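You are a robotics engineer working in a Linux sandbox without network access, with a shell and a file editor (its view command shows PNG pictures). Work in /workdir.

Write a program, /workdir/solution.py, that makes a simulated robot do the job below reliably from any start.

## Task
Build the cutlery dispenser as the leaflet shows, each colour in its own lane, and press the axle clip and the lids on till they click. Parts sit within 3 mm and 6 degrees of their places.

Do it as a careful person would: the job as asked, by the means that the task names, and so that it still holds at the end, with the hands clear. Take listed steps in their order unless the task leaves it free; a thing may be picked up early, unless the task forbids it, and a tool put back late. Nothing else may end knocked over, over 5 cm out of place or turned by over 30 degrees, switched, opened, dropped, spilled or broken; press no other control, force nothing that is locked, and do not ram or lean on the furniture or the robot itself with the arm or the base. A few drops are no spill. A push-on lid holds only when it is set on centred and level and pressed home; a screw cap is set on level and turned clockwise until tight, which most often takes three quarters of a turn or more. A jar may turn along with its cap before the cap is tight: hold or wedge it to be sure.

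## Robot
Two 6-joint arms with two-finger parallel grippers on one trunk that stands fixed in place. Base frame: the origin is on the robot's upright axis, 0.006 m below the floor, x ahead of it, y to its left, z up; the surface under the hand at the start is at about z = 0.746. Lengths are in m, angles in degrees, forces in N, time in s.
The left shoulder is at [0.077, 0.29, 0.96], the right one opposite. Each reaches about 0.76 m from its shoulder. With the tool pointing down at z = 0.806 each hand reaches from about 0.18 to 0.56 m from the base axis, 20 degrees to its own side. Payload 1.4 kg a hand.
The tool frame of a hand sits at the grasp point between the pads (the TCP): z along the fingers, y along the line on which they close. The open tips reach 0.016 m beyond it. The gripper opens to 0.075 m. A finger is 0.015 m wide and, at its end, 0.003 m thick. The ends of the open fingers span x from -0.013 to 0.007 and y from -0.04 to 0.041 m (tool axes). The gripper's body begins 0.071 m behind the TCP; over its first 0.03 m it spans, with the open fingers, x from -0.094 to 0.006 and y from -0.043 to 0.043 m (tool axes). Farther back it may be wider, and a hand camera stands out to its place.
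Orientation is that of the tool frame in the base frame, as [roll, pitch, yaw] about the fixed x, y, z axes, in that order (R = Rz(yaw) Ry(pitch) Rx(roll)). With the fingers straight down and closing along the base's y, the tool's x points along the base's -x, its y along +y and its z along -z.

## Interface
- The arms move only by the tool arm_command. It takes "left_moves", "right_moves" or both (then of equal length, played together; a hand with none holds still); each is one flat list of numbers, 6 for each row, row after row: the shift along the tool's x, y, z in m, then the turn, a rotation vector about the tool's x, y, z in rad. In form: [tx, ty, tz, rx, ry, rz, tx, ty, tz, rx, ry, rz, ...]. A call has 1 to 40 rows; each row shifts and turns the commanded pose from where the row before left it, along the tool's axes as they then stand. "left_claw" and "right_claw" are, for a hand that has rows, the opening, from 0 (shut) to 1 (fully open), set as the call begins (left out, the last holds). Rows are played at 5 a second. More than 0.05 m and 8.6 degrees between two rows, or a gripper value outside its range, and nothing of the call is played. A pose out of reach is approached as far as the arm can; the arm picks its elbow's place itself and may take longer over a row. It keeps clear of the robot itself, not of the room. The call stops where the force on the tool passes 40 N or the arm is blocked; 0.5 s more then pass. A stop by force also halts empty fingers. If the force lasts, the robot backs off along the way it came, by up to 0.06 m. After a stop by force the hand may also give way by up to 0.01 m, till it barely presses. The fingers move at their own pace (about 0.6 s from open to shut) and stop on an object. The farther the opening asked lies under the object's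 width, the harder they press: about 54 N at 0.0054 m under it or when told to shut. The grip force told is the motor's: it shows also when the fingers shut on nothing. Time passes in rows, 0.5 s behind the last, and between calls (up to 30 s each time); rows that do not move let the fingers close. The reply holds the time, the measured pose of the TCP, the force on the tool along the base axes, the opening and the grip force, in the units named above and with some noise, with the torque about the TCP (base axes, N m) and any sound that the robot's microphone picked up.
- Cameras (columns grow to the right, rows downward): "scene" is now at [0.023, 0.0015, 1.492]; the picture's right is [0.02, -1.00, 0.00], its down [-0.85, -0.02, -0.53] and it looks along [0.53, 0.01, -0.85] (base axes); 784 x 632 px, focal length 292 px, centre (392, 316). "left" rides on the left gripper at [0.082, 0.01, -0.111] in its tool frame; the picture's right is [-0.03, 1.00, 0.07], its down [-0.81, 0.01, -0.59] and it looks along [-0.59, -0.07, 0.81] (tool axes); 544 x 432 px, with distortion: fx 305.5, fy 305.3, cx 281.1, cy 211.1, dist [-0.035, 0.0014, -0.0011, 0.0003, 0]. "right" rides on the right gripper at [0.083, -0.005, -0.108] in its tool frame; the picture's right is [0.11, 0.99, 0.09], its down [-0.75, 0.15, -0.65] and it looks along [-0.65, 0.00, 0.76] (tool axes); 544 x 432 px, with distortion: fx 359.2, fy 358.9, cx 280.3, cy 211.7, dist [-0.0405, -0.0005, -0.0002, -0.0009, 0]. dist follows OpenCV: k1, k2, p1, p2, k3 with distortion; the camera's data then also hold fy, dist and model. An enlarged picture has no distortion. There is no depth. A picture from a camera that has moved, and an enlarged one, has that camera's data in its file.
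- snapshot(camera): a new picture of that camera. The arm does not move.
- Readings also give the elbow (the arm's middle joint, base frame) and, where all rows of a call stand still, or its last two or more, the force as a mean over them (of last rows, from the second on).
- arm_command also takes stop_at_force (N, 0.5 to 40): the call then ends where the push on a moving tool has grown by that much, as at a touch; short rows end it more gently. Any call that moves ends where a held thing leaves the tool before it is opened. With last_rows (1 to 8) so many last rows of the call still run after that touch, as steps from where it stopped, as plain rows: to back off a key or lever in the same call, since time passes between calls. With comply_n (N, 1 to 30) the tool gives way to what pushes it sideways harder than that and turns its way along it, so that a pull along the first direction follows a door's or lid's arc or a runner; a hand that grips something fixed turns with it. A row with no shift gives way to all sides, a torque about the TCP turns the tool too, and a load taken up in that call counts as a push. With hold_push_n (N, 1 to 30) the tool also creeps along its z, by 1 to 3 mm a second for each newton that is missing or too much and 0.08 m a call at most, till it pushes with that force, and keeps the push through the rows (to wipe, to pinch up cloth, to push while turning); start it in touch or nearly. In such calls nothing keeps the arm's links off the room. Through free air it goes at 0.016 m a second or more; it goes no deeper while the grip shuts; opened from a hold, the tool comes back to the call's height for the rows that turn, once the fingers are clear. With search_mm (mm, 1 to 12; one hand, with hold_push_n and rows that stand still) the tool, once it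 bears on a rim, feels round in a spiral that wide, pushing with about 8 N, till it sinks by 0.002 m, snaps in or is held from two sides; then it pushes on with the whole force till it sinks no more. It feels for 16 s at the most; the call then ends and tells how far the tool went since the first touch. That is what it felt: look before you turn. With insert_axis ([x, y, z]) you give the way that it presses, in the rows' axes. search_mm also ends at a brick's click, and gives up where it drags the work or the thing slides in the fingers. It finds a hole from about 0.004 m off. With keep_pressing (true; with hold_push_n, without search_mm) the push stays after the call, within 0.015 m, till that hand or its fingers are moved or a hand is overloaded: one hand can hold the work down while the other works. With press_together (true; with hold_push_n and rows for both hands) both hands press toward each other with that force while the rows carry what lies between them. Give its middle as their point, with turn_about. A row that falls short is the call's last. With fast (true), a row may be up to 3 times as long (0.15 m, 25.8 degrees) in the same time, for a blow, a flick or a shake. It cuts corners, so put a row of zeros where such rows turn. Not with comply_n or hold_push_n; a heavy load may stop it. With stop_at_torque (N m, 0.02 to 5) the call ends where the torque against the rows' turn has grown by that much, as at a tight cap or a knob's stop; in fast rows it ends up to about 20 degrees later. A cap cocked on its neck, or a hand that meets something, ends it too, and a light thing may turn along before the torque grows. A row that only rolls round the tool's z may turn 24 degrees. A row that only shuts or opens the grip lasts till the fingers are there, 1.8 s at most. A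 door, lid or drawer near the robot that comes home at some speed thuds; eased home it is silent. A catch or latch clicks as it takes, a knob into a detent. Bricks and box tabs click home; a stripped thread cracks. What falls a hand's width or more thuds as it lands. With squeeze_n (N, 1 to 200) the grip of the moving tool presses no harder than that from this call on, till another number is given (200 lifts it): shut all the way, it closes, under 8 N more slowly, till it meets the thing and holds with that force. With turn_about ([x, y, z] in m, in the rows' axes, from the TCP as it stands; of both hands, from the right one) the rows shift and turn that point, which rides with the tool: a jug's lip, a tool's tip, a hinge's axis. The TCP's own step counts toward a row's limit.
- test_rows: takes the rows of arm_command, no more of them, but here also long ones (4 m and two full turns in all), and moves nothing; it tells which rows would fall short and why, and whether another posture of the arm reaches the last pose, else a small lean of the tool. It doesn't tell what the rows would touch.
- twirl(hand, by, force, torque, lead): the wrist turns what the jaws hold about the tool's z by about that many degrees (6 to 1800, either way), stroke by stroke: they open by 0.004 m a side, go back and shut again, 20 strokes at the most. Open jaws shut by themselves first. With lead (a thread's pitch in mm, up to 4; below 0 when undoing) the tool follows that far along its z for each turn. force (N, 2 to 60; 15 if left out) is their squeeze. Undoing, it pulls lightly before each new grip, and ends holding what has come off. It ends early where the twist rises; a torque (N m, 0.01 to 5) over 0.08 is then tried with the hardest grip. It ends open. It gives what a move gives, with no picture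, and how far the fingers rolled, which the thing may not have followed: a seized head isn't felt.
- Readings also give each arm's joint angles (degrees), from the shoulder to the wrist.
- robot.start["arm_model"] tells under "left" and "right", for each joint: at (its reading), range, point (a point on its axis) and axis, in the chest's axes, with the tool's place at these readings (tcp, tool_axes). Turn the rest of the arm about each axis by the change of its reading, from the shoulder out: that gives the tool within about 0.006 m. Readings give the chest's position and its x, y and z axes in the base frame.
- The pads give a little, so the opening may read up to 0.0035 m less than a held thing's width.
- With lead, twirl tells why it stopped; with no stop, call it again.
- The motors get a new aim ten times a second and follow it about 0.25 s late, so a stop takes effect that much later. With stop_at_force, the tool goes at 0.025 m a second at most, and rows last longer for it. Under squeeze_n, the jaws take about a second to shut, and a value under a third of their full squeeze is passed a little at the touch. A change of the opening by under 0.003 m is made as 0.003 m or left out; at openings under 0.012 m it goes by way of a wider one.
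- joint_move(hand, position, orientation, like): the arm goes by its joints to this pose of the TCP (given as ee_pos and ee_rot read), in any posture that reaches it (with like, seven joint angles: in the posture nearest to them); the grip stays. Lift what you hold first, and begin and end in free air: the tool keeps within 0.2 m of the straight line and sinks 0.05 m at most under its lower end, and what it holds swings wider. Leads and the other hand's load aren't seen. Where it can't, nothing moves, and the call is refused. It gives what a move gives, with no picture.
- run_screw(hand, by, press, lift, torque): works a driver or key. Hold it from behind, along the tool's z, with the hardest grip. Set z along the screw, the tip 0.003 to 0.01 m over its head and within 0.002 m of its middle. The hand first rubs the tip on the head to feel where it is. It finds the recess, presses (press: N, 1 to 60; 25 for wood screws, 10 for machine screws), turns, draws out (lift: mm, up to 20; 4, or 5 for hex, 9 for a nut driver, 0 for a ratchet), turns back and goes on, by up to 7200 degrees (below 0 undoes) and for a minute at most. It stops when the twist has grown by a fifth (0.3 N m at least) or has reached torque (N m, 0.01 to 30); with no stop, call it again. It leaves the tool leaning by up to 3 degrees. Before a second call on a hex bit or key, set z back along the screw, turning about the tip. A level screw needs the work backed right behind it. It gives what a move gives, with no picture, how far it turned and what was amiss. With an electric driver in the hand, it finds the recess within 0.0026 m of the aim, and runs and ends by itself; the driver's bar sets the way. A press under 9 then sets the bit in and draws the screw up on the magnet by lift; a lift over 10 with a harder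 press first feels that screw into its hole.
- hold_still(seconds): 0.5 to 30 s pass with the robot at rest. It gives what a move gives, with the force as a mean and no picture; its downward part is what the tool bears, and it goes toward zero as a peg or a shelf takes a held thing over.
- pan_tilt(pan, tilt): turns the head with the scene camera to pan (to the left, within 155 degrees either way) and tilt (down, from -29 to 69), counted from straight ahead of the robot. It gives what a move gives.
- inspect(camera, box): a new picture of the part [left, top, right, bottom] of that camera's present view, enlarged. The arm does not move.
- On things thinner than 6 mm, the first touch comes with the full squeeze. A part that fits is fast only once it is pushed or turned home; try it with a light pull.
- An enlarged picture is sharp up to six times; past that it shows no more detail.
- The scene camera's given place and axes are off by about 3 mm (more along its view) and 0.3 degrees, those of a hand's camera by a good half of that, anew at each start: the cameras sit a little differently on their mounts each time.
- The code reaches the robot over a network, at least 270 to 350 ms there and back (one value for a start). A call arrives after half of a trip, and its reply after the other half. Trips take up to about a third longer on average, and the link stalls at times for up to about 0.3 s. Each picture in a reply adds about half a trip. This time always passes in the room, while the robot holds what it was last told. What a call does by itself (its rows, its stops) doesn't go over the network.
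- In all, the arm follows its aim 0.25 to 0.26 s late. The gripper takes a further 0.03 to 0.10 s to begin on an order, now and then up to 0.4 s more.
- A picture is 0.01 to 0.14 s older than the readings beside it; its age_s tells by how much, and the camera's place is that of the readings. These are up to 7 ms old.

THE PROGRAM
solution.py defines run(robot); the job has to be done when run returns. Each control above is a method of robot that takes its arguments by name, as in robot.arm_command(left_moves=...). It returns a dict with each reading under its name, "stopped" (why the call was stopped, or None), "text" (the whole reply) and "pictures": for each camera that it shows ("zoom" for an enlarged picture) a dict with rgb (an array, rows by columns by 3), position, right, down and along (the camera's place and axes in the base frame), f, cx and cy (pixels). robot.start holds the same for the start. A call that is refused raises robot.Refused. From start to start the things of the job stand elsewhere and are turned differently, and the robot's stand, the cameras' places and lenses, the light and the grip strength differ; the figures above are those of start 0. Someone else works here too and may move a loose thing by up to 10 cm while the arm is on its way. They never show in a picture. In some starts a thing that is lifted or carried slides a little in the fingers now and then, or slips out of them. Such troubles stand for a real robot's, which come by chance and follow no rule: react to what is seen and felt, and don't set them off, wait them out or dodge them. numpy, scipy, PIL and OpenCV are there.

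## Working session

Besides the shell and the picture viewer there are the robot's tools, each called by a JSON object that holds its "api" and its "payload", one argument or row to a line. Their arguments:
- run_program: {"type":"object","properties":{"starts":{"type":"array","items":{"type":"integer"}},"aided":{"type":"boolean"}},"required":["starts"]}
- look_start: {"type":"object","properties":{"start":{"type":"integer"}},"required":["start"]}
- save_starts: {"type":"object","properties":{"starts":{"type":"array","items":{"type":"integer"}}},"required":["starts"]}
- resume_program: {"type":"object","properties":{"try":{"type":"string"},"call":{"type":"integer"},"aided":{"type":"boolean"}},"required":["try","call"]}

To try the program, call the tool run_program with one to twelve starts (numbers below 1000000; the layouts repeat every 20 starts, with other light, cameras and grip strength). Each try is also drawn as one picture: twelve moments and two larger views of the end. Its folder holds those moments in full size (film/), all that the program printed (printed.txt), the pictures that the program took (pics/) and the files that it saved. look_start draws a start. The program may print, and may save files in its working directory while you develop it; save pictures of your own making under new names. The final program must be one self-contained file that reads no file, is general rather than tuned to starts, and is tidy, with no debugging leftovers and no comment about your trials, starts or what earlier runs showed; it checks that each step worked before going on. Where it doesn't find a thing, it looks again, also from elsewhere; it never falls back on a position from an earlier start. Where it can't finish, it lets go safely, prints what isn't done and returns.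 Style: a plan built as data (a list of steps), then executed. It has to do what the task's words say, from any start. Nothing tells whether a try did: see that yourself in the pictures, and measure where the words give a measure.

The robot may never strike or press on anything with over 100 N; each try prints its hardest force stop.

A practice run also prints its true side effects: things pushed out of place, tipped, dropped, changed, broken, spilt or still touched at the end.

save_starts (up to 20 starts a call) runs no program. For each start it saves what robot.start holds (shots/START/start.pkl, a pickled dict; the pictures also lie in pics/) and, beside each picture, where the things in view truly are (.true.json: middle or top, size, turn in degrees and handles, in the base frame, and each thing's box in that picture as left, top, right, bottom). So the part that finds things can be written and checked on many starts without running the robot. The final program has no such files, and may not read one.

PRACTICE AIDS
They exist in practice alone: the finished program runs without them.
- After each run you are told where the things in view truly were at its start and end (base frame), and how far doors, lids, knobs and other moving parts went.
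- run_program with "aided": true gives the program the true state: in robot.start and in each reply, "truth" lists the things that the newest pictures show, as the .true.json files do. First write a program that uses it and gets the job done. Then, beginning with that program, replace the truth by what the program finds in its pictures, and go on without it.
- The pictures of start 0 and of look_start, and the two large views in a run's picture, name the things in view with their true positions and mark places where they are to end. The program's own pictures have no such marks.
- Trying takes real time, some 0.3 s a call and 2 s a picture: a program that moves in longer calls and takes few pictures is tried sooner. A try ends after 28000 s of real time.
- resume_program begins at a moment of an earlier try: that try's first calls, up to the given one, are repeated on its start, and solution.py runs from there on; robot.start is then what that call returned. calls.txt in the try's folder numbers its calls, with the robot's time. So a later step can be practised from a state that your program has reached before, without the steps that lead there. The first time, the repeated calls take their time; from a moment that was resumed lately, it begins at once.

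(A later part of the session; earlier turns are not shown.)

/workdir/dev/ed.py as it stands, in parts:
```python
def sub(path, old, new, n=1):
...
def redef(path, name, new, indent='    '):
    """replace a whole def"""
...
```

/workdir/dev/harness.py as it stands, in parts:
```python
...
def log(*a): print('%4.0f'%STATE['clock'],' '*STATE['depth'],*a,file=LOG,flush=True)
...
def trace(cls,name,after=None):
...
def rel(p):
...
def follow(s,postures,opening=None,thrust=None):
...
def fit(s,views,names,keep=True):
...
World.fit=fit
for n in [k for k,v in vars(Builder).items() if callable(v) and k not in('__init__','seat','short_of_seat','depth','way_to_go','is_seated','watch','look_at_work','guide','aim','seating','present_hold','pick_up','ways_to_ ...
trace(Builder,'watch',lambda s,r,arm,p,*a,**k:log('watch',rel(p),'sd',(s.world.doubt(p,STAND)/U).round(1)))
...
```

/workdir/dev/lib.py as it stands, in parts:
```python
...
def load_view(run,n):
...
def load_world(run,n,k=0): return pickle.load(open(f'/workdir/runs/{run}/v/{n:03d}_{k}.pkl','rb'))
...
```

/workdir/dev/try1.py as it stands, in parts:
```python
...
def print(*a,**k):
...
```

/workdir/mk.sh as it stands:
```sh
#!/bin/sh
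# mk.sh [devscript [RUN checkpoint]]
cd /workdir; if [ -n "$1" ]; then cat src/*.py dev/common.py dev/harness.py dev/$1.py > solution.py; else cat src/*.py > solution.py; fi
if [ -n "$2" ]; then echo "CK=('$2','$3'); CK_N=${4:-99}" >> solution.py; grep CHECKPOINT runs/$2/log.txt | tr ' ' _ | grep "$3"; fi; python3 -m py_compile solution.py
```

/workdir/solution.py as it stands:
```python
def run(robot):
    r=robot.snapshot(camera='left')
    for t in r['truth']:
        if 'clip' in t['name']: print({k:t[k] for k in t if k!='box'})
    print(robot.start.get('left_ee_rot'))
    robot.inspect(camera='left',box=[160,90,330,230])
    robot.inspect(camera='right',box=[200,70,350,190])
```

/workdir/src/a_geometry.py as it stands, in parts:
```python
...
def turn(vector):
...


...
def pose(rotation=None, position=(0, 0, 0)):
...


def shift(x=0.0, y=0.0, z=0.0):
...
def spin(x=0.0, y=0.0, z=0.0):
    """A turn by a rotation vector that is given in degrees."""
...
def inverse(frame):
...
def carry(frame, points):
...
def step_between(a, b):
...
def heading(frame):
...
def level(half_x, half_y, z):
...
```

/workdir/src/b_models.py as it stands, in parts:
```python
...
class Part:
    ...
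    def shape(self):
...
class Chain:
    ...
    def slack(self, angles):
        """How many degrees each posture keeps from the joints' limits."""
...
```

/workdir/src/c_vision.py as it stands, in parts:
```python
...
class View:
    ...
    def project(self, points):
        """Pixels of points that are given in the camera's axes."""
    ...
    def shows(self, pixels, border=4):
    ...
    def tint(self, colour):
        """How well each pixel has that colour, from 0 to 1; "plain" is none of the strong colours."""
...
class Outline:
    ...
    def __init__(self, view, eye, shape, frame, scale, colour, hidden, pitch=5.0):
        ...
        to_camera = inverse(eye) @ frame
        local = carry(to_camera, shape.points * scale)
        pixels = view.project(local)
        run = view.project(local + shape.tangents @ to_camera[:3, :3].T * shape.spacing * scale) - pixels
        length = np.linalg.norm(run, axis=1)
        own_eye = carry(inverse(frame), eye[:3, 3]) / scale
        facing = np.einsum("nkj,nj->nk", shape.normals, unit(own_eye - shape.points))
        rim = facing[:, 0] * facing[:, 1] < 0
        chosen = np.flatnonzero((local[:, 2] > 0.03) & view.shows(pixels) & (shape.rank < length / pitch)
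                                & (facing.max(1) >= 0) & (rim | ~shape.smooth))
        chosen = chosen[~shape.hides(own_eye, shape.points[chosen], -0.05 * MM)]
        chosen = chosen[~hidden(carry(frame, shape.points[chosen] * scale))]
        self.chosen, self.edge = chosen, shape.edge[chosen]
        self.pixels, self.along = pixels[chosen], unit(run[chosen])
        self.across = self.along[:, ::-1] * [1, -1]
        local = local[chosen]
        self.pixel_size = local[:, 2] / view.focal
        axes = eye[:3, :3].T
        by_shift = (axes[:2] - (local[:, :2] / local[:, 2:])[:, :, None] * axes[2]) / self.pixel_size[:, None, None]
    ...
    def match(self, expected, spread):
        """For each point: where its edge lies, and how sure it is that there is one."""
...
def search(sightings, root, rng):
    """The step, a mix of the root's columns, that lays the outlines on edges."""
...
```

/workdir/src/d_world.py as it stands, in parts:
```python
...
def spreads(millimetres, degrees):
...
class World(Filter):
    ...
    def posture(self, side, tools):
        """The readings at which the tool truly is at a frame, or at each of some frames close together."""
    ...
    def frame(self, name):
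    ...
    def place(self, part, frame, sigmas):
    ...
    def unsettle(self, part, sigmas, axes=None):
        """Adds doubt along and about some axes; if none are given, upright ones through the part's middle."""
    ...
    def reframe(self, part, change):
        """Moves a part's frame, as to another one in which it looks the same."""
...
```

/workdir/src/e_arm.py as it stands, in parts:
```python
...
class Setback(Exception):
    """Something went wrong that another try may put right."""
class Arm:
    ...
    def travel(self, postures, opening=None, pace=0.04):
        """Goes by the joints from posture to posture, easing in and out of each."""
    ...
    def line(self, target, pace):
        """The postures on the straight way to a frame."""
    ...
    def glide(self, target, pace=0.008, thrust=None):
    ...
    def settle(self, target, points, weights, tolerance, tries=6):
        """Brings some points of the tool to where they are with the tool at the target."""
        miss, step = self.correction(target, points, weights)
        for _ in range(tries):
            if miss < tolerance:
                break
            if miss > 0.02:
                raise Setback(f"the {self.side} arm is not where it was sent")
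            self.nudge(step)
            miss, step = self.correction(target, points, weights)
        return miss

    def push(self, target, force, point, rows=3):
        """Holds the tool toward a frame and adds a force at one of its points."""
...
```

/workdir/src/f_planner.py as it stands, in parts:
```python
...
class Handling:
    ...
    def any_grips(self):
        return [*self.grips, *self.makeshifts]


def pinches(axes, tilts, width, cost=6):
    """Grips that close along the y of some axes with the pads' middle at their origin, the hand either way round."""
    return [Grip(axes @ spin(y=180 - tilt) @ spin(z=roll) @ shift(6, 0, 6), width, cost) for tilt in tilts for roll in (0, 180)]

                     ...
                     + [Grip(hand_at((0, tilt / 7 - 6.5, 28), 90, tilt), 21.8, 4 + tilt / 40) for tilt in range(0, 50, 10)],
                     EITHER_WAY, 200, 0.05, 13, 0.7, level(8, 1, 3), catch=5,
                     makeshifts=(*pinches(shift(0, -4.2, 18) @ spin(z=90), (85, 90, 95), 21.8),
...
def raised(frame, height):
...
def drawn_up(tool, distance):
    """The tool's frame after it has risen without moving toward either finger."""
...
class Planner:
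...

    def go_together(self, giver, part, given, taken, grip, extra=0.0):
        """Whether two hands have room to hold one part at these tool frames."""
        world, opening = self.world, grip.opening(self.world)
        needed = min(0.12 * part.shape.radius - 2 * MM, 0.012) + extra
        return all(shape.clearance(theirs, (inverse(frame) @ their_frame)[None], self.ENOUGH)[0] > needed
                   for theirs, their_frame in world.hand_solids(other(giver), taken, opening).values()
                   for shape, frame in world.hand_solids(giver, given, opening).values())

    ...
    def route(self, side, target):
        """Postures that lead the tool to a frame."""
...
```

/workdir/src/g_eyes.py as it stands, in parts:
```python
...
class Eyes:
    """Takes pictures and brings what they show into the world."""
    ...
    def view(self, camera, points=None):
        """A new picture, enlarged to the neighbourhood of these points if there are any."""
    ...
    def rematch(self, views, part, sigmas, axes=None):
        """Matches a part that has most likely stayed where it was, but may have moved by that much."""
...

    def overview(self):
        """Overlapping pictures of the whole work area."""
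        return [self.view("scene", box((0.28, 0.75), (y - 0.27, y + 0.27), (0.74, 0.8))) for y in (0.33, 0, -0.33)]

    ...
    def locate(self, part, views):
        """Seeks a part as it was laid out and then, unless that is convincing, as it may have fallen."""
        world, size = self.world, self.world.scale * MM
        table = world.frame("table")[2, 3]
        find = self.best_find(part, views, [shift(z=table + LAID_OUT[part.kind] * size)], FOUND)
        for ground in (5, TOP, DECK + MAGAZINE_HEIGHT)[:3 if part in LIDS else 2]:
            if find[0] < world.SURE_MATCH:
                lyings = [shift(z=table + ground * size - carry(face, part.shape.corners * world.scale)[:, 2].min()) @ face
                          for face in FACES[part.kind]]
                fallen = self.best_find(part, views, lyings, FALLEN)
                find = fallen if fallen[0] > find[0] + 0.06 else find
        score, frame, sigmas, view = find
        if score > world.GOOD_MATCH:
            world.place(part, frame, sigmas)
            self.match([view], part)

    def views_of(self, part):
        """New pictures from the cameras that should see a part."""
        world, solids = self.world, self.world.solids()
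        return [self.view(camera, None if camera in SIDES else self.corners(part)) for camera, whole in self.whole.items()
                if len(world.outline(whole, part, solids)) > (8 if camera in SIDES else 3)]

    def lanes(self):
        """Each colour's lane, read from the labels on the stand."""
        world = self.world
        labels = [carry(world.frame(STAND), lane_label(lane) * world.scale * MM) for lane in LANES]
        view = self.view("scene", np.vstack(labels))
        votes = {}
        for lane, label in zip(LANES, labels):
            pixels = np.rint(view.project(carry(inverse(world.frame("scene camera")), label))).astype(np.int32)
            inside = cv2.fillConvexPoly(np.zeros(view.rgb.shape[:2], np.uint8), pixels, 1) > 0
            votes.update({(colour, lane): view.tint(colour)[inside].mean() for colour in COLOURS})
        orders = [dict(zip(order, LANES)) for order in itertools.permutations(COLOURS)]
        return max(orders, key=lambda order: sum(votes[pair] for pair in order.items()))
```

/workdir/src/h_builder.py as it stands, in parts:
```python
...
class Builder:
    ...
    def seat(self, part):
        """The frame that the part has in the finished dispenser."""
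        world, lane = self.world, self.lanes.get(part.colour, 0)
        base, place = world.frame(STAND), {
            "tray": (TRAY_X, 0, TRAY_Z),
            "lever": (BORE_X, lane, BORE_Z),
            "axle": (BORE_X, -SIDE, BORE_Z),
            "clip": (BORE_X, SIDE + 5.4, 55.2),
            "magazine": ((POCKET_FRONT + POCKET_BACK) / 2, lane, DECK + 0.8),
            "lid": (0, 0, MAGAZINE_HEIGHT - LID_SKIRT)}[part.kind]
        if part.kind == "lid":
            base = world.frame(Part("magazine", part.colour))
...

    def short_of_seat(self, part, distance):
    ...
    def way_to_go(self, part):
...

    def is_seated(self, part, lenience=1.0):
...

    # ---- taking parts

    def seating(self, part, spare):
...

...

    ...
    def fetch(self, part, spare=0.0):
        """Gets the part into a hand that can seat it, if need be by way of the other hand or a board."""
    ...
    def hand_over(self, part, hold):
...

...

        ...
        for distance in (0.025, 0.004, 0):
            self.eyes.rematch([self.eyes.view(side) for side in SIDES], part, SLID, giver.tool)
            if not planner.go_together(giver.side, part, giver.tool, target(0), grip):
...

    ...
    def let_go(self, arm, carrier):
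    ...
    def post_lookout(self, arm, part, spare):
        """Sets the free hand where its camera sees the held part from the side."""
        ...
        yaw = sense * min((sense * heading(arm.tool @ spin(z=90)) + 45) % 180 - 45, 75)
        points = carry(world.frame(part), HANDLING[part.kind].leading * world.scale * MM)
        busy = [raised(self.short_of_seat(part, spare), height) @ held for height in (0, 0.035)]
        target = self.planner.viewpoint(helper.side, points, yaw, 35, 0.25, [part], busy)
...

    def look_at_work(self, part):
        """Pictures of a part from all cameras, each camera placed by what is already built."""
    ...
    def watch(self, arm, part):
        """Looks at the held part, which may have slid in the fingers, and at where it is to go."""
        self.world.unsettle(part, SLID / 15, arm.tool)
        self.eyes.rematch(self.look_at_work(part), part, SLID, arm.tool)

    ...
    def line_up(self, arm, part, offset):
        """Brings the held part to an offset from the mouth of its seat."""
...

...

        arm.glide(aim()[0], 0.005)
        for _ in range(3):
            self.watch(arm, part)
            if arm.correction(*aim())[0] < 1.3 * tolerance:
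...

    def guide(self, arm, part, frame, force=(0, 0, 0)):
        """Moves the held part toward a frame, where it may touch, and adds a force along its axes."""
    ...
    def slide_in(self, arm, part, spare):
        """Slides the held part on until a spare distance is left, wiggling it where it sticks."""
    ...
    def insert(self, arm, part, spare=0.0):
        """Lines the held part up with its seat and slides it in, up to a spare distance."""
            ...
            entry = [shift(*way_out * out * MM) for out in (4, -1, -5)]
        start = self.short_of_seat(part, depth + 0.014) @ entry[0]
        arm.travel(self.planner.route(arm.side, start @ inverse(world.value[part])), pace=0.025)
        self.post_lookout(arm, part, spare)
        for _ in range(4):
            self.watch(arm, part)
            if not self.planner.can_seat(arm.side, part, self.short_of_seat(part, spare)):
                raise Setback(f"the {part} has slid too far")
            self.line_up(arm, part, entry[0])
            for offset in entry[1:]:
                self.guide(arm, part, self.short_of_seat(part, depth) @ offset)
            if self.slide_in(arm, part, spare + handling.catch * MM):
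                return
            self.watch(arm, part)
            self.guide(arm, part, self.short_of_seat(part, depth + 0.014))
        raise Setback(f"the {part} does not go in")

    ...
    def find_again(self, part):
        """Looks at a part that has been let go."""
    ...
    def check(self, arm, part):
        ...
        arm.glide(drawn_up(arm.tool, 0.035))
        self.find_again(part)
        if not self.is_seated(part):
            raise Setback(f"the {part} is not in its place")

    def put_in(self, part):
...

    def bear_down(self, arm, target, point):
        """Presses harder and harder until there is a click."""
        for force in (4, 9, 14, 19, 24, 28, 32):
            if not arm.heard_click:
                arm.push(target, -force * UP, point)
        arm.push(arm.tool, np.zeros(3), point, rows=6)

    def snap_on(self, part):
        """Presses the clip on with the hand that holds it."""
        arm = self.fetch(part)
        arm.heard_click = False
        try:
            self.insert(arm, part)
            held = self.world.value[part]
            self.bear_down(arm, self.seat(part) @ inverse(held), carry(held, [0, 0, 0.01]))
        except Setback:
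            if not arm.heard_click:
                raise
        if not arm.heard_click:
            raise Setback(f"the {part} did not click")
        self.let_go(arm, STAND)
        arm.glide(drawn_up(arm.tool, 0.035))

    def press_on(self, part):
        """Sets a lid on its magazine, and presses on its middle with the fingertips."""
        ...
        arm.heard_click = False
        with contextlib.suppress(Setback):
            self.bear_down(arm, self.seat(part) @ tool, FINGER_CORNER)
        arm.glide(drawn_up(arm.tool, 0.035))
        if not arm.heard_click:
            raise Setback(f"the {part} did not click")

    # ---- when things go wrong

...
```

{"api": "resume_program", "payload": {
  "try": "030_start41",
  "call": 328,
  "aided": true
}}

```text
start 41: the program ran to its end; ended at 802 s after 3 calls; force stops 0; side effects: dispenser clip is still touched; picture: runs/032_start41/film.png
truly, at the start (base frame, m): dispenser stand middle [0.599, 0.009, 0.788], turned -88.0 degrees; catch tray middle [0.344, -0.311, 0.768], turned 96.0 degrees; green lever middle [0.375, 0.253, 0.773], turned -80.0 degrees; green magazine middle [0.569, 0.266, 0.812], turned -87.0 degrees; orange lever middle [0.394, 0.179, 0.773], turned -74.0 degrees; orange magazine middle [0.554, 0.365, 0.812], turned -82.0 degrees; blue lever middle [0.367, 0.366, 0.773], turned -78.0 degrees; blue magazine middle [0.561, 0.193, 0.812], turned 93.0 degrees; lever axle middle [0.405, -0.327, 0.774], turned -177.0 degrees; green magazine lid middle [0.526, -0.422, 0.765], turned 93.0 degrees; orange magazine lid middle [0.538, -0.344, 0.765], turned 101.0 degrees; blue magazine lid middle [0.527, -0.227, 0.765], turned 88.0 degrees; axle clip middle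 [0.345, -0.438, 0.778], turned 93.0 degrees; axle board middle [0.47, -0.323, 0.762], turned -87.0 degrees; magazine board middle [0.491, 0.273, 0.756], turned -87.0 degrees
truly, at the end (base frame, m): dispenser stand middle [0.599, 0.009, 0.788], turned -88.0 degrees; catch tray middle [0.482, -0.006, 0.767], turned -87.0 degrees; green lever middle [0.52, 0.064, 0.823], turned -88.0 degrees; green magazine middle [0.571, 0.263, 0.812], turned -85.0 degrees; orange lever middle [0.522, -0.003, 0.823], turned -88.0 degrees; orange magazine middle [0.554, 0.361, 0.812], turned -80.0 degrees; blue lever middle [0.525, -0.072, 0.823], turned -88.0 degrees; blue magazine middle [0.565, 0.19, 0.812], turned 94.0 degrees; lever axle middle [0.54, -0.003, 0.814], turned -178.0 degrees; green magazine lid middle [0.523, -0.422, 0.765], turned 93.0 degrees; orange magazine lid middle [0.536, -0.345, 0.765], turned 100.0 degrees; blue magazine lid middle [0.525, -0.228, 0.765], turned 88.0 degrees; axle clip middle [0.536, 0.111, 0.844], turned -85.0 degrees; magazine board middle [0.494, 0.267, 0.756], turned -86.0 degrees; axle board middle [0.468, -0.323, 0.762], turned -87.0 degrees; cutlery dispenser leaflet middle [0.901, -0.112, 0.88], turned -88.0 degrees
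{'name': 'axle clip', 'centre': [0.536, 0.111, 0.844], 'size': [0.006, 0.023, 0.043], 'yaw': -85.0, 'tilt': 1, 'foot_top_z': [0.822, 0.865]}
[179.4, 44.8, -175.3]
```

```bash
cd /workdir && python3 -c "
import cv2,glob,numpy as np
f=sorted(glob.glob('runs/032_start41/pics/*zoom*.png')); cv2.imwrite('tmp/m.jpg',255*(np.hstack([cv2.resize(cv2.imread(x),(560,450)) for x in f])/255)**.6)
exec(open('/workdir/dev/lib.py').read())
_,w=load_world('030_start41',132,1); print(heading(w.frame(CLIP)),heading(w.frame(STAND)),w.frame('left')[:3,1], (step_between(w.mount['left'],w.value['left camera'])/spreads(1,1)))"
```

```text
1.9741078858313807 2.410186744153208 [-0.08  1.   -0.01] [ 1.19  0.59 -1.61  0.03  0.07 -0.03][ WARN:0@0.042] global loadsave.cpp:1063 imwrite_ Unsupported depth image for selected encoder is fallbacked to CV_8U.
```

View /workdir/tmp/m.jpg

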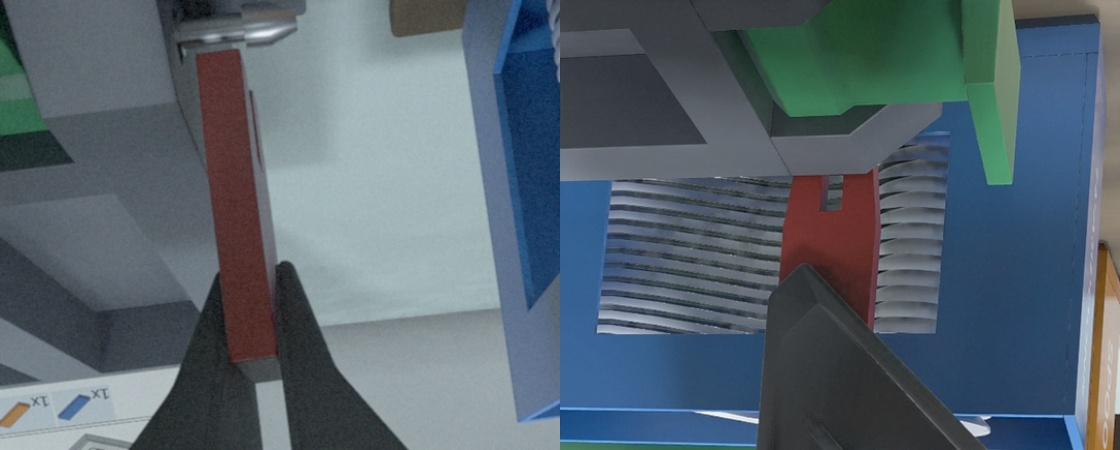

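```bash
cd /workdir && ./lg 030_start48 1300 1327 'settled|stand|mv' | cut -c1-135 | tail -13; ./lg 030_start58 1543 1564 'settled|stand|mv' | cut -c1-135 | tail -10; echo; ./lg 030_start58 812 843 'settled|stand|fit|mv r 3' | cut -c1-135 | tail -15;  echo; ./lg 030_start59 765 793 'settled|stand|fit|mv . 3' | cut -c1-135 | tail -15; ./lg 030_start59 355 381 'settled|stand' | cut -c1-110 | tail -9
```

```text
1311 push r [0 0 -4] F [4.9, 2.0, 3.1] tip [615.7 -30.6 912.2] rot [0.3 -0.5 0.6] 
1313 push r [0 0 -9] F [-2.6, -2.0, 10.0] tip [617.5 -25.3 906.8] rot [0.3 -1.3 0.2] 
1315 push r [0 0 -14] F [0.5, -1.2, 11.8] tip [609 -28 907.1] rot [-0.1 0.7 0] 
1317 push r [0 0 -19] F [0.4, -1.6, 19.2] tip [615.3 -25.1 900.9] rot [0.2 0 0] 
1320 push r [0 0 -24] F [2.2, 0.8, 21.4] tip [605.4 -29.3 900.5] rot [0 1.9 -0.1] 
1322 TEXT ['stops so far: 1', 'stopped in row 5 (right hand): the arm was blocked (hand on something outside); the commanded pose is no
1326 SAY press on the orange lid: the orange lid did not click
1326 recover
1326 withdraw left
1326 withdraw right
1326 press_on orange lid
1326 fetch orange lid
1326 take_stock
1555 push r [0 0 -24] F [0.4, 0.6, 20.3] tip [615.6 -108.8 911.9] rot [0 1.7 0.1] 
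1557 push r [0 0 -28] F [0.8, 0.3, 25.4] tip [622.1 -106.8 903.6] rot [0 1.7 0.1] 
1559 TEXT ['stops so far: 2', 'stopped in row 5 (right hand): the arm was blocked (hand on something outside); the commanded pose is no
1563 SAY press on the blue lid: the blue lid did not click
1563 recover
1563 withdraw left
1563 withdraw right
1563 press_on blue lid
1563 fetch blue lid
1563 take_stock

 824 mv r 2 T0 F [-3 -4 2] [0.1 0.6 6.5 0.1 0.7 -0.7]
 826 mv r 2 T0 F [-4 -6 4] [0.1 0.7 6.3 -0.3 0.4 -0.4]
 826 bear_down right [517 86 841] [0.02 0 0.03]
 828 push r [0 0 -4] F [2.3, 4.6, 4.7] tip [522.8 86.6 814.1] rot [-0.3 -0.2 0] [0.6 0.9 7.3 0.2 -0.2 0.2]
 830 push r [0 0 -9] F [-4.4, -3.7, 13.0] tip [521.9 85.2 809.5] rot [0 -0.3 -0.1] [-0.2 -0.6 2.7 0 -0.3 0.1]
 832 push r [0 0 -14] F [-2.5, -1.2, 16.5] tip [520.2 84.8 807.6] rot [0.5 0.5 -0.9] [-2 -1.4 0.8 -1 0.5 0.2]
 834 push r [0 0 -19] F [1.1, 2.3, 17.3] tip [519.3 84.5 806.9] rot [-0.1 0.1 0.2] [-2.7 -1.4 0.1 0.2 0.1 -0.1]
 836 push r [0 0 -24] F [0.5, 2.7, 24.3] tip [517.4 83.2 801.8] rot [0.7 1.1 -1.3] [-4.7 -3.2 -5 -1.4 1.1 0.3]
 838 push r [0 0 -28] F [-0.6, 1.4, 24.2] tip [516.9 82.9 802] rot [0.2 0.8 -0.7] [-5.1 -3.5 -4.9 -0.7 0.8 0.3]
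 840 TEXT ['stops so far: 1', 'stopped in row 5 (right hand): the arm was blocked; the commanded pose is now the measured one'] stopped
 842 SAY snap on the clip: the right arm was stopped: stopped in row 5 (right hand): the arm was blocked; the commanded pose is now the
 842 recover
 842 withdraw left
 843 fingers (0, 200) 0.0055 58.7
 843 withdraw right

 773 mv r 2 T0 F [-4 -3 3] [1.1 0.3 6.7 0.2 0.1 -0.4]
 775 mv r 2 T0 F [-3 -2 3] [1 0.1 6.4 -0.3 0 0]
 775 bear_down right [491 113 837] [0.02 0 0.02]
 777 push r [0 0 -4] F [-2.3, -0.2, 9.9] tip [496.6 114.7 810] rot [0.2 -0.9 -0.1] [-0.3 1.8 3.6 -0.3 -0.9 -0.1]
 779 push r [0 0 -9] F [-2.0, 1.2, 14.9] tip [496 115 807.7] rot [0 -0.6 -0.2] [-1 2.2 1.3 -0.2 -0.6 0.1]
 781 push r [0 0 -14] F [2.1, 3.3, 12.0] tip [492.9 115.6 806.6] rot [-1 0.8 0.5] [-4.4 2.8 0.1 0.9 0.8 0.6]
 783 push r [0 0 -19] F [-2.6, -0.1, 21.0] tip [491.2 113.9 800.8] rot [-0.3 1.6 -0.9] [-6.1 0.7 -5.6 -0.6 1.6 0.8]
 785 push r [0 0 -24] F [-0.5, 1.7, 19.7] tip [490.3 113.3 800.2] rot [-0.8 1.4 -0.6] [-7 0.2 -6.2 0 1.4 0.9]
 787 push r [0 0 -28] F [-4.5, -2.6, 28.2] tip [488.4 112.4 790.9] rot [-0.5 2.1 -1.4] [-8.9 -1 -15.6 -0.8 2.1 1.1]
 789 push r [0 0 -32] F [0.3, 2.0, 25.0] tip [488.3 112.4 792.3] rot [-0.6 2.1 -1.4] [-9 -0.9 -14.1 -0.8 2.1 1.2]
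 793 mv r 6 T0 F [-2 -1 2] [0.3 1.2 8.9 0.2 -0.6 0.2]
 793 push r [0 0 0] F [-1.6, -0.8, 1.8] tip [497.4 114 815.3] rot [0.3 -2.7 1.4] [0.3 1.2 8.9 0.2 -0.6 0.2]
 793 SAY snap on the clip: the clip did not click
 793 recover
 793 withdraw left
 375 fit #58 orange le 0.44 (r0.29/47 l0.54/71) d0.0 a0.0
 375 fit #58 orange le 0.57 (r0.39/52 l0.64/66) d11.9 a14.6
 375 watch [-8.3 2.4 30.9 3.5 15.4 0.3] sd [0.7 0.8 0.8 0.8 0.9 0.9]
 380 mv l 9 F [1 -3 3] [-16.6 4.3 26.9 4.2 2.6 -0.7]
 380 fit #60 orange le 0.49 (r0.30/57 l0.66/63) d0.0 a0.0
 380 fit #60 orange le 0.74 (r0.72/51 l0.71/79) d11.5 a15.2
 380 watch [-20.5 4.9 15 4.7 17.7 0.7] sd [0.5 0.6 0.4 0.6 0.5 0.7]
 380 SAY put in the orange lever: the left arm is not where it was sent
 380 recover
```

```bash
cd /workdir && cat > dev/pk.py <<'E'
import glob,re,sys
for f in sorted(sum([glob.glob(f'/workdir/runs/{p}*/log.txt') for p in sys.argv[2:]],[])):
    L=[re.sub(' +',' ',l).replace('[ ','[') for l in open(f).read().split('\n')]; step=''; ax=''; row=[]
    for i,l in enumerate(L):
        if 'CHECKPOINT' in l: step=l
        if 'SEATED axle' in l: ax=re.findall(r'\[\S+ (\S+)',l)
        if 'bear_down' in l and sys.argv[1] in step:
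            P=[]; snap=any('snap' in x for x in L[i-3:i] if 'TEXT' in x)
            for x in L[i+1:i+22]:
                if 'heard: snap' in x: snap=True
                if ' push ' in x:
                    m=re.search(r'push . \[\S+ \S+ (\S+?) ?\] F \[\S+ \S+ (\S+)\]',x)
                    if float(m[1])==0: break
                    P.append(round(float(m[2])))
            if sys.argv[1]=='clip':
                pre=[re.findall(r'\[[^]]*\]',x)[-2:] for x in L[i-4:i] if ' mv ' in x][-1]
                print(f.split('/')[3],l.split()[2],'axle y',ax,*pre,P[-1:],snap)
            else: row.append('%s%s%s'%(l.split()[2][0],P[-2:],'' if snap else 'FAIL'))
    if row: print(f.split('/')[3],*row)
E
python3 dev/pk.py clip 025 026 027 030; python3 dev/pk.py lid 027 030; ./lg 030_start48 1265 1311 'settled|stand|mv|magaz' | cut -c1-115 | tail -13
```

```text
025_start22 right axle y ['-0.1', '-1.1'] [-7. -4. -0.] [-0.3 -0.4 0.5 -0.3 0.1 1.3] [10] True
026_start30 left axle y  [-2. 0. 1.] [1.3 -0.4 4.1 -0.3 0.9 -0.7] [9] True
027_start20 right axle y ['-0.1', '-0.5'] [-8. -4. 4.] [0.1 0.5 6. -1.4 0.1 0.5] [33] False
027_start20 right axle y ['-0.1', '-0.5'] [-3. -1. 4.] [0.9 0.6 6.5 -0.1 0.7 -0.5] [3] True
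027_start24 left axle y ['-0.5', '0.3'] [-1. 0. 2.] [0.9 -0.8 3.1 0.7 0. -0.6] [16] True
027_start29 left axle y ['-0.1', '0.'] [0. -0. 1.] [1.5 0.3 4.9 0.3 -0. 0.5] [23] False
027_start34 right axle y ['0.2', '-0.3'] [-1. 1. 1.] [1.1 0.9 3.8 0. 0.1 -0.7] [8] True
030_start41 left axle y ['-1.', '-1.1'] [6. -4. -8.] [-6.7 2.6 3.8 -0.3 1.5 -0.2] [29] False
030_start41 left axle y ['-1.', '-1.1'] [-5. 0. 9.] [-0.6 -0.2 1.3 -0. 0.5 1. ] [] True
030_start43 right axle y ['-0.1', '-0.5'] [-0. 0. 2.] [0.7 0.4 4.2 -0.2 -0.4 -0.1] [16] True
030_start48 right axle y ['-0.6', '-0.5'] [-2. -4. 1.] [-0.3 -1.1 0.9 0.1 0.1 0.3] [7] True
030_start51 right axle y ['0.5', '-0.6'] [-3. -4. 1.] [-0. -0. 3.8 -0.4 0.3 0.7] [20] True
030_start52 right axle y ['0.2', '-0.2'] [-2. -3. 1.] [0. -0.7 2.2 -0.6 1.1 -0.4] [10] True
030_start57 right axle y ['1.6', '225.7'] [-1. -2. 1.] [0.1 -0.1 3.1 -0.3 -1.3 -0.9] [10] True
030_start58 right axle y ['0.1', '0.1'] [-4. -6. 4.] [0.1 0.7 6.3 -0.3 0.4 -0.4] [24] False
030_start58 right axle y ['0.1', '0.1'] [-3. -3. 1.] [-1. -1.8 4.7 -0.5 0.5 -0.1] [6] True
030_start59 right axle y ['-0.5', '-2.1'] [-3. -2. 3.] [1. 0.1 6.4 -0.3 0. 0. ] [25] False
030_start59 right axle y ['-0.5', '-2.1'] [-2. -2. 2.] [0.2 -0.8 2.3 -0.1 0.2 -0.9] [9] True
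027_start20 r[12, 19] r[10, 13] r[13, 18]
027_start24 l[6, 12] r[13, 16] r[8, 14]
027_start34 r[12, 17]
030_start41 l[10, 12] r[13, 18] r[8, 12]
030_start43 r[12, 18] r[13, 17] r[12, 12]
030_start48 r[12, 19] r[19, 21]FAIL r[10, 14] r[15, 15]
030_start51 l[9, 13] r[8, 12] r[9, 12]
030_start52 l[10, 18] r[13, 17] r[14, 17]
030_start58 r[8, 14] r[15, 16] r[20, 25]FAIL r[9, 14]
030_start59 r[8, 13] r[9, 13] r[7, 13]
1268 watch [0.4 -0.7 11.1 0 0.1 -0.1] sd [0.4 0.3 0.3 0.2 0.2 0.2]
1274 slide_in right orange lid 0.0040
1285 push r [0 0 0] F [-4.2, -3.4, 1.1] tip [540.7 -18.6 918.8] rot [0.2 -0.2 0.1] [1.6 0.8 6.4 0.4 0.3 0]
1287 fingers (np.float64(0.05933169901348995),) 0.0592 0.0
1290 find_again orange lid
1290 fit #220 orange li 0.80 (s0.82/66 r0.76/110 l0.83/89) d1.8 a2.0
1290 fit #220 orange li 0.80 (s0.83/66 r0.75/110 l0.85/89) d2.0 a2.3
1304 fingers (0.022,) 0.0221 0.1
1304 find_again orange lid
1304 fit #223 orange li 0.78 (s0.83/206 r0.77/151) d0.4 a0.6
1304 fit #223 orange li 0.76 (s0.81/207 r0.80/151) d0.4 a1.1
1309 bear_down right [604 -30 922] [0.01 0 0.02]
1311 push r [0 0 -4] F [4.9, 2.0, 3.1] tip [615.7 -30.6 912.2] rot [0.3 -0.5 0.6] 
```

```bash
cd /workdir && cat > tmp/e.py <<'E'
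exec(open('dev/ed.py').read())
# grazing faces
sub('c','''        chosen = np.flatnonzero((local[:, 2] > 0.03) & view.shows(pixels) & (shape.rank < length / pitch)
                                & (facing.max(1) >= 0) & (rim | ~shape.smooth))
''','''        # A face that is seen at a grazing angle mirrors the room, so its far edge does not show.
        plain = np.where(shape.smooth, rim, (facing.max(1) > 0.16) | ~facing.any(1))
        chosen = np.flatnonzero((local[:, 2] > 0.03) & view.shows(pixels) & (shape.rank < length / pitch) & plain)
''')
# axle ends
sub('g','''        score, frame, sigmas, view = find
        if score > world.GOOD_MATCH:
            world.place(part, frame, sigmas)
            self.match([view], part)
''','''        score, frame, sigmas, view = find
        if score > world.GOOD_MATCH:
            world.place(part, self.right_way_round(view, frame, sigmas) if part == AXLE else frame, sigmas)
            self.match([view], part)

    def right_way_round(self, view, frame, sigmas):
        """The axle's frame, turned end for end if the other end looks more like its dark head."""
        world, middle = self.world, shift(*AXLE.shape.middle * self.world.scale)

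        def merit(frame):
            world.place(AXLE, frame, sigmas)
            brightness = view.hsv[2][self.patch(view, carry(frame, AXLE.shape.pieces[0] * world.scale))]
            return world.fit([view], [AXLE], keep=False).get(AXLE, 0) - 0.15 * math.log(np.r_[brightness, 60].mean())

        centre = shift(*(frame @ middle)[:3, 3])
        return max((frame, centre @ spin(z=180) @ inverse(centre) @ frame), key=merit)

    def patch(self, view, points):
        """The pixels that lie between some points."""
        pixels = np.rint(view.project(carry(inverse(self.world.frame(f"{view.camera} camera")), points))).astype(np.int32)
        return cv2.fillConvexPoly(np.zeros(view.rgb.shape[:2], np.uint8), cv2.convexHull(pixels), 1) > 0
''')
sub('g','''        world, middle = self.world, shift(*AXLE.shape.middle * self.world.scale)
''','''        world, centre = self.world, shift(*carry(frame, AXLE.shape.middle * self.world.scale))
''')
sub('g','''        centre = shift(*(frame @ middle)[:3, 3])
''','')
sub('g','''        votes = {}
        for lane, label in zip(LANES, labels):
            pixels = np.rint(view.project(carry(inverse(world.frame("scene camera")), label))).astype(np.int32)
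            inside = cv2.fillConvexPoly(np.zeros(view.rgb.shape[:2], np.uint8), pixels, 1) > 0
            votes.update({(colour, lane): view.tint(colour)[inside].mean() for colour in COLOURS})
''','''        votes = {(colour, lane): view.tint(colour)[self.patch(view, label)].mean()
                 for colour in COLOURS for lane, label in zip(LANES, labels)}
''')
# in-hand search
sub('g','''    def overview(self):
''','''    def rematch_held(self, views, part):
        """Matches a part that may have slid in the fingers or, if it fits badly, have swung round in them."""
        world, tool = self.world, self.world.frame(self.world.parent[part])
        score = self.rematch(views, part, SLID, tool)
        if score is not None and score < 0.63:
            best, before = (score + 0.1, world.value, world.covariance), (world.value, world.covariance)
            pads = inverse(world.value[part]) @ shift(z=0.008)
            for angle in range(20, 360, 20):
                world.value, world.covariance = before[0].copy(), before[1].copy()
                world.reframe(part, pads @ spin(y=angle) @ inverse(pads))
                world.unsettle(part, SLID, tool)
                best = max(best, (self.match(views, part) or 0, world.value, world.covariance), key=lambda fit: fit[0])
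            score = score if best[1] is before[0] else best[0]
            world.value, world.covariance = best[1:]
        if score is not None and score < 0.47:
            raise Setback(f"the {part} is not in the hand as it was")

    def overview(self):
''')
sub('h','self.eyes.rematch(self.look_at_work(part), part, SLID, arm.tool)','self.eyes.rematch_held(self.look_at_work(part), part)')
sub('h','self.eyes.rematch([self.eyes.view(side) for side in SIDES], part, SLID, giver.tool)','self.eyes.rematch_held([self.eyes.view(side) for side in SIDES], part)')
# blocked settle
sub('e','''        for _ in range(tries):
            if miss < tolerance:
                break
            if miss > 0.02:
''','''        for tried in range(tries):
            if miss < tolerance:
                break
            if miss > max(0.02 - 0.005 * tried, 0.006):
''')
# clip seat
sub('h','"clip": (BORE_X, SIDE + 5.4, 55.2),','"clip": (BORE_X, SIDE + 4.8, 55.2),')
sub('f','level(8, 1, 3), catch=5,','level(8, 1, 3), catch=3.5,')
redef('h','slide_in','''    def slide_in(self, arm, part, spare, aside=pose()):
        """Slides the held part on until a spare distance is left, wiggling it where it sticks."""
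        handling, depth, stalls = HANDLING[part.kind], self.depth(part), 0
        while self.way_to_go(part) > spare + (1.5 if stalls else 0.5) * MM:
            if stalls == 6:
                return False
            to_go = self.way_to_go(part)
            stride = 0.005 if stalls else np.clip(depth - to_go, 0.005, 0.007 + depth / 15)
            force = min(stalls, 4) * (0.4 * (stalls > 1) * handling.sideways(stalls) - (0.4 + 3 * depth) * np.array(handling.way_out))
            self.guide(arm, part, self.short_of_seat(part, max(to_go - stride, spare - 0.002)) @ aside, force)
            if stalls == 5 or (stalls > 1 and part == AXLE):
                self.watch(arm, part)
            stalls = stalls + 1 if self.way_to_go(part) > to_go - max(MM, 0.3 * min(stride, to_go - spare)) else 0
        return True
''')
sub('f','''        return [*self.grips, *self.makeshifts]
''','''        return [*self.grips, *self.makeshifts]

    def sideways(self, count):
        """A direction across the way out, another one for each count."""
        return turn(2.4 * count * np.array(self.way_out))[:, 1 if self.way_out[2] else 2]
''')
sub('h','''        start = self.short_of_seat(part, depth + 0.014) @ entry[0]
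        arm.travel(self.planner.route(arm.side, start @ inverse(world.value[part])), pace=0.025)
        self.post_lookout(arm, part, spare)
        for _ in range(4):
''','''        start = self.short_of_seat(part, depth + 0.014) @ entry[0] @ inverse(world.value[part])
        headroom = next((height for height in (0.026, 0.013) if self.planner.can_go(arm.side, raised(start, height))), 0)
        arm.travel(self.planner.route(arm.side, raised(start, headroom)), pace=0.025)
        self.post_lookout(arm, part, spare)
        for tried in range(4):
            aside = shift(*handling.sideways(tried) * handling.tolerance * MM * (tried > 0))
''')
sub('h','''            self.line_up(arm, part, entry[0])
            for offset in entry[1:]:
                self.guide(arm, part, self.short_of_seat(part, depth) @ offset)
            if self.slide_in(arm, part, spare + handling.catch * MM):
                return
            self.watch(arm, part)
''','''            self.line_up(arm, part, aside @ entry[0])
            for offset in entry[1:]:
                self.guide(arm, part, self.short_of_seat(part, depth) @ aside @ offset)
            if self.slide_in(arm, part, spare + handling.catch * MM, aside):
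                return
''')
sub('h','''        points = carry(world.frame(part), HANDLING[part.kind].leading * world.scale * MM)
''','''        points = carry(self.short_of_seat(part, self.depth(part) + 0.015), HANDLING[part.kind].leading * world.scale * MM)
''')
sub('h','''        arm.glide(aim()[0], 0.005)
        for _ in range(3):
''','''        arm.follow(np.vstack([arm.line(aim(0.01)[0], 0.006), self.world.posture(arm.side, np.array([aim(0.005)[0], aim()[0]]))]))
        for _ in range(3):
''') if 0 else None
sub('f','''    def go_together(self''','''    def can_go(self, side, tool):
        """Whether the arm reaches a frame with ease."""
        return self.world.chain[side].slack(self.world.posture(side, tool)) > 3

    def go_together(self''')
# silent snaps
redef('h','snap_on','''    def snap_on(self, part):
        """Presses the clip on with the hand that holds it."""
        arm = self.fetch(part)
        arm.heard_click = False
        try:
            self.insert(arm, part)
        except Setback:
            if not arm.heard_click:
                raise
        held = self.world.value[part]
        self.bear_down(arm, self.seat(part) @ inverse(held), carry(held, [0, 0, 0.01]))
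        if not arm.heard_click:
            self.watch(arm, part)
            self.insist_on_seat(part)
        self.let_go(arm, STAND)
        arm.glide(drawn_up(arm.tool, 0.035))
''')
redef('h','bear_down','''    def bear_down(self, arm, target, point):
        """Presses harder and harder until there is a click. One that comes between two calls is not heard."""
        with contextlib.suppress(Setback):
            for force in (4, 9, 14, 19, 24, 28, 32):
                if not arm.heard_click:
                    arm.push(target, -force * UP, point)
            arm.push(arm.tool, np.zeros(3), point, rows=6)
''')
sub('h','''        with contextlib.suppress(Setback):
            self.bear_down(arm, self.seat(part) @ tool, FINGER_CORNER)
        arm.glide(drawn_up(arm.tool, 0.035))
        if not arm.heard_click:
            raise Setback(f"the {part} did not click")
''','''        self.bear_down(arm, self.seat(part) @ tool, FINGER_CORNER)
        arm.glide(drawn_up(arm.tool, 0.035))
        self.find_again(part)
        if not arm.heard_click:
            self.insist_on_seat(part)
''')
sub('h','''        self.find_again(part)
        if not self.is_seated(part):
            raise Setback(f"the {part} is not in its place")
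''','''        self.find_again(part)
        self.insist_on_seat(part)
''')
sub('h','''    # ---- taking parts
''','''    def insist_on_seat(self, part):
        if not self.is_seated(part):
            raise Setback(f"the {part} is not in its place")

    # ---- taking parts
''')
E
python3 tmp/e.py; sed -i "s/'has_entered','park'/'has_entered','insist_on_seat','find_again','withdraw','park'/" dev/harness.py; cat >> dev/harness.py <<'E'
trace(Builder,'find_again',lambda s,r,p:log('found',p,rel(p)))
E
./mk.sh try1; cat > tmp/t.py <<'E'
exec(open('/workdir/dev/lib.py').read())
U=spreads(1,1)
def eyes(w):
    e=Eyes.__new__(Eyes); e.world=w; return e
_,w=load_world('030_start41',128,1); h=w.value[CLIP]
for i in range(4):
    w.unsettle(CLIP,SLID/15,w.frame('left')); print(eyes(w).rematch([load_view('030_start41',n) for n in (128,129)],CLIP,SLID,w.frame('left')), step_between(h,w.value[CLIP])/U)
for run,n in (('030_start51',60),('030_start59',58)):
    (p,),w=load_world(run,n,1); h=w.value[p]; V=[load_view(run,k) for k in (n,n+1)]; t=time.time()
    eyes(w).rematch_held(V,p); print(step_between(h,w.value[p])/U,time.time()-t,w.fit(V,[p]))
for run,n in (('030_start46',17),('030_start47',16),('030_start48',16)):
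    _,w=load_world(run,n); print(heading(eyes(w).right_way_round(load_view(run,n),w.frame(AXLE),FOUND)))
E
python3 tmp/t.py
```

```text
0.7957445291976719 [-3.13 -0.12  1.12  0.03  0.67 -0.3 ]
0.8159160383705207 [-3.09 -0.19  1.29  0.05  0.26 -0.67]
0.8180078892829367 [-3.04 -0.25  1.37  0.06 -0.01 -1.05]
0.817678647381721 [-3.01 -0.32  1.41  0.07 -0.07 -1.4 ]
[ -7.58  -0.55 -26.55  -0.08  30.67  -0.72] 1.230363368988037 {Part(kind='lever', colour='orange'): np.float64(0.6778091709523254)}
[ -5.62   0.45 -22.43  -0.15  29.65   0.93] 1.3731489181518555 {Part(kind='lever', colour='orange'): np.float64(0.8038420873588673)}
-5.805103762143943
-12.455709239174697
-2.864219198664853
```

```bash
cd /workdir && ./lg 030_start51 457 716 'settled|stand 0|mv|withdraw' | cut -c1-120 | head -36; ./lg 030_start51 690 716 'settled|stand 0|withdraw' | cut -c1-120 | tail -12
```

```text
 458 fingers (0, 200) 0.0367 53.2
 461 put_in orange lever
 461 fetch orange lever
 461 take_stock
 467 insert left orange lever
 482 post_lookout left orange lever 0.0000
 488 fit #74 orange le 0.40 (r0.25/43 l0.50/66) d0.0 a0.0
 488 fit #74 orange le 0.59 (r0.48/36 l0.64/59) d15.9 a13.9
 488 watch [-27.6 -3.6 -6.8 3.3 19.3 -0.5] sd [0.8 0.8 0.9 0.9 1.3 1]
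 494 fit #76 orange le 0.57 (r0.43/42 l0.66/59) d0.6 a0.5
 494 fit #76 orange le 0.67 (r0.56/43 l0.75/72) d6.2 a8.6
 494 watch [-34 -0.5 -20.2 4.7 15.1 -2.3] sd [0.6 0.8 0.5 0.8 0.6 1.1]
 494 SAY put in the orange lever: the left arm is not where it was sent
 494 recover
 498 fingers (0, 200) 0.0367 53.3
 501 put_in orange lever
 501 fetch orange lever
 501 insert left orange lever
 507 post_lookout left orange lever 0.0000
 510 fit #78 orange le 0.74 (r0.56/41 l0.87/72) d0.3 a0.2
 510 fit #78 orange le 0.80 (r0.74/42 l0.83/70) d3.9 a5.1
 510 watch [7.7 -2.3 39.1 2.6 -1.8 0.3] sd [0.6 0.8 0.4 0.5 0.5 1.1]
 514 fit #80 orange le 0.74 (r0.55/41 l0.88/72) d0.1 a0.1
 514 fit #80 orange le 0.76 (r0.69/42 l0.79/70) d3.8 a4.8
 514 watch [4.4 -0.5 26.4 2.8 -1.3 0.4] sd [0.5 0.7 0.4 0.4 0.5 1]
 528 fit #82 orange le 0.75 (r0.58/41 l0.88/72) d0.1 a0.1
 528 fit #82 orange le 0.75 (r0.68/41 l0.79/70) d4.1 a5.4
 528 watch [-1.4 1.5 25.5 3.3 -0.3 -0.3] sd [0.5 0.6 0.4 0.4 0.5 0.9]
 534 fit #84 orange le 0.72 (r0.51/41 l0.88/72) d0.1 a0.1
 534 fit #84 orange le 0.76 (r0.69/42 l0.79/70) d4.2 a5.6
 534 watch [-2.3 1.8 25.8 2.8 -0.3 0.1] sd [0.5 0.6 0.4 0.4 0.5 0.9]
 542 slide_in left orange lever 0.0000
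 557 fit #86 orange le 0.73 (r0.56/41 l0.87/72) d0.3 a0.3
 557 fit #86 orange le 0.75 (r0.57/41 l0.88/71) d1.5 a0.7
 557 watch [1 -0.4 23.4 0.7 -1.4 0] sd [0.5 0.6 0.4 0.3 0.5 0.8]
 562 fit #88 orange le 0.72 (r0.54/42 l0.87/72) d0.1 a0.2
 701 mv l 2 T0 F [-4 1 7] [0.1 -0.5 20 0.6 -0.8 -0.1]
 703 mv l 2 T0 F [-6 3 8] [0.1 -0.5 19.6 0.8 -0.8 -0.2]
 705 mv l 2 T1 F [-6 1 7] [0.3 -0.3 19.6 0.8 -0.9 -0.2]
 708 mv l 2 T2 F [-5 2 7] [-0.2 -0.1 19.3 0.9 -0.8 -0.2]
 710 mv l 2 T2 F [-6 4 8] [0.1 -1 19.3 0.6 -0.9 -0.2]
 711 mv l 2 T2 F [-7 1 8] [0.2 0.6 19 0.8 -0.9 0.3]
 711 fit #112 orange le 0.78 (r0.63/41 l0.88/71) d0.2 a0.1
 711 fit #112 orange le 0.77 (r0.60/41 l0.88/71) d0.4 a0.2
 711 watch [0.3 -1.1 22.1 0.6 -1.1 0] sd [0.5 0.4 0.4 0.2 0.5 0.5]
 716 mv l 4 T0 F [0 0 -3] [2.2 0.2 35.2 -0.4 -0.1 0.5]
 716 SAY put in the orange lever: the orange lever does not go in
 716 recover
```

```bash
cd /workdir && ls && cat mk.sh && wc -l src/*.py solution.py && free -m
```

```text
__pycache__
dev
lg
mk.sh
pics
runs
shots
solution.py
src
st
start0
tmp
vp
vw
#!/bin/sh
# mk.sh [devscript [RUN checkpoint]]
cd /workdir; if [ -n "$1" ]; then cat src/*.py dev/common.py dev/harness.py dev/$1.py > solution.py; else cat src/*.py > solution.py; fi
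if [ -n "$2" ]; then echo "CK=('$2','$3'); CK_N=${4:-99}" >> solution.py; grep CHECKPOINT runs/$2/log.txt | tr ' ' _ | grep "$3"; fi; python3 -m py_compile solution.py
   229 src/a_geometry.py
   212 src/b_models.py
   328 src/c_vision.py
   344 src/d_world.py
   180 src/e_arm.py
   348 src/f_planner.py
   131 src/g_eyes.py
   511 src/h_builder.py
    62 src/i_plan.py
  2490 solution.py
  4835 total
               total        used        free      shared  buff/cache   available
Mem:            3984         371        3574          13         292        3612
Swap:              0           0           0
```

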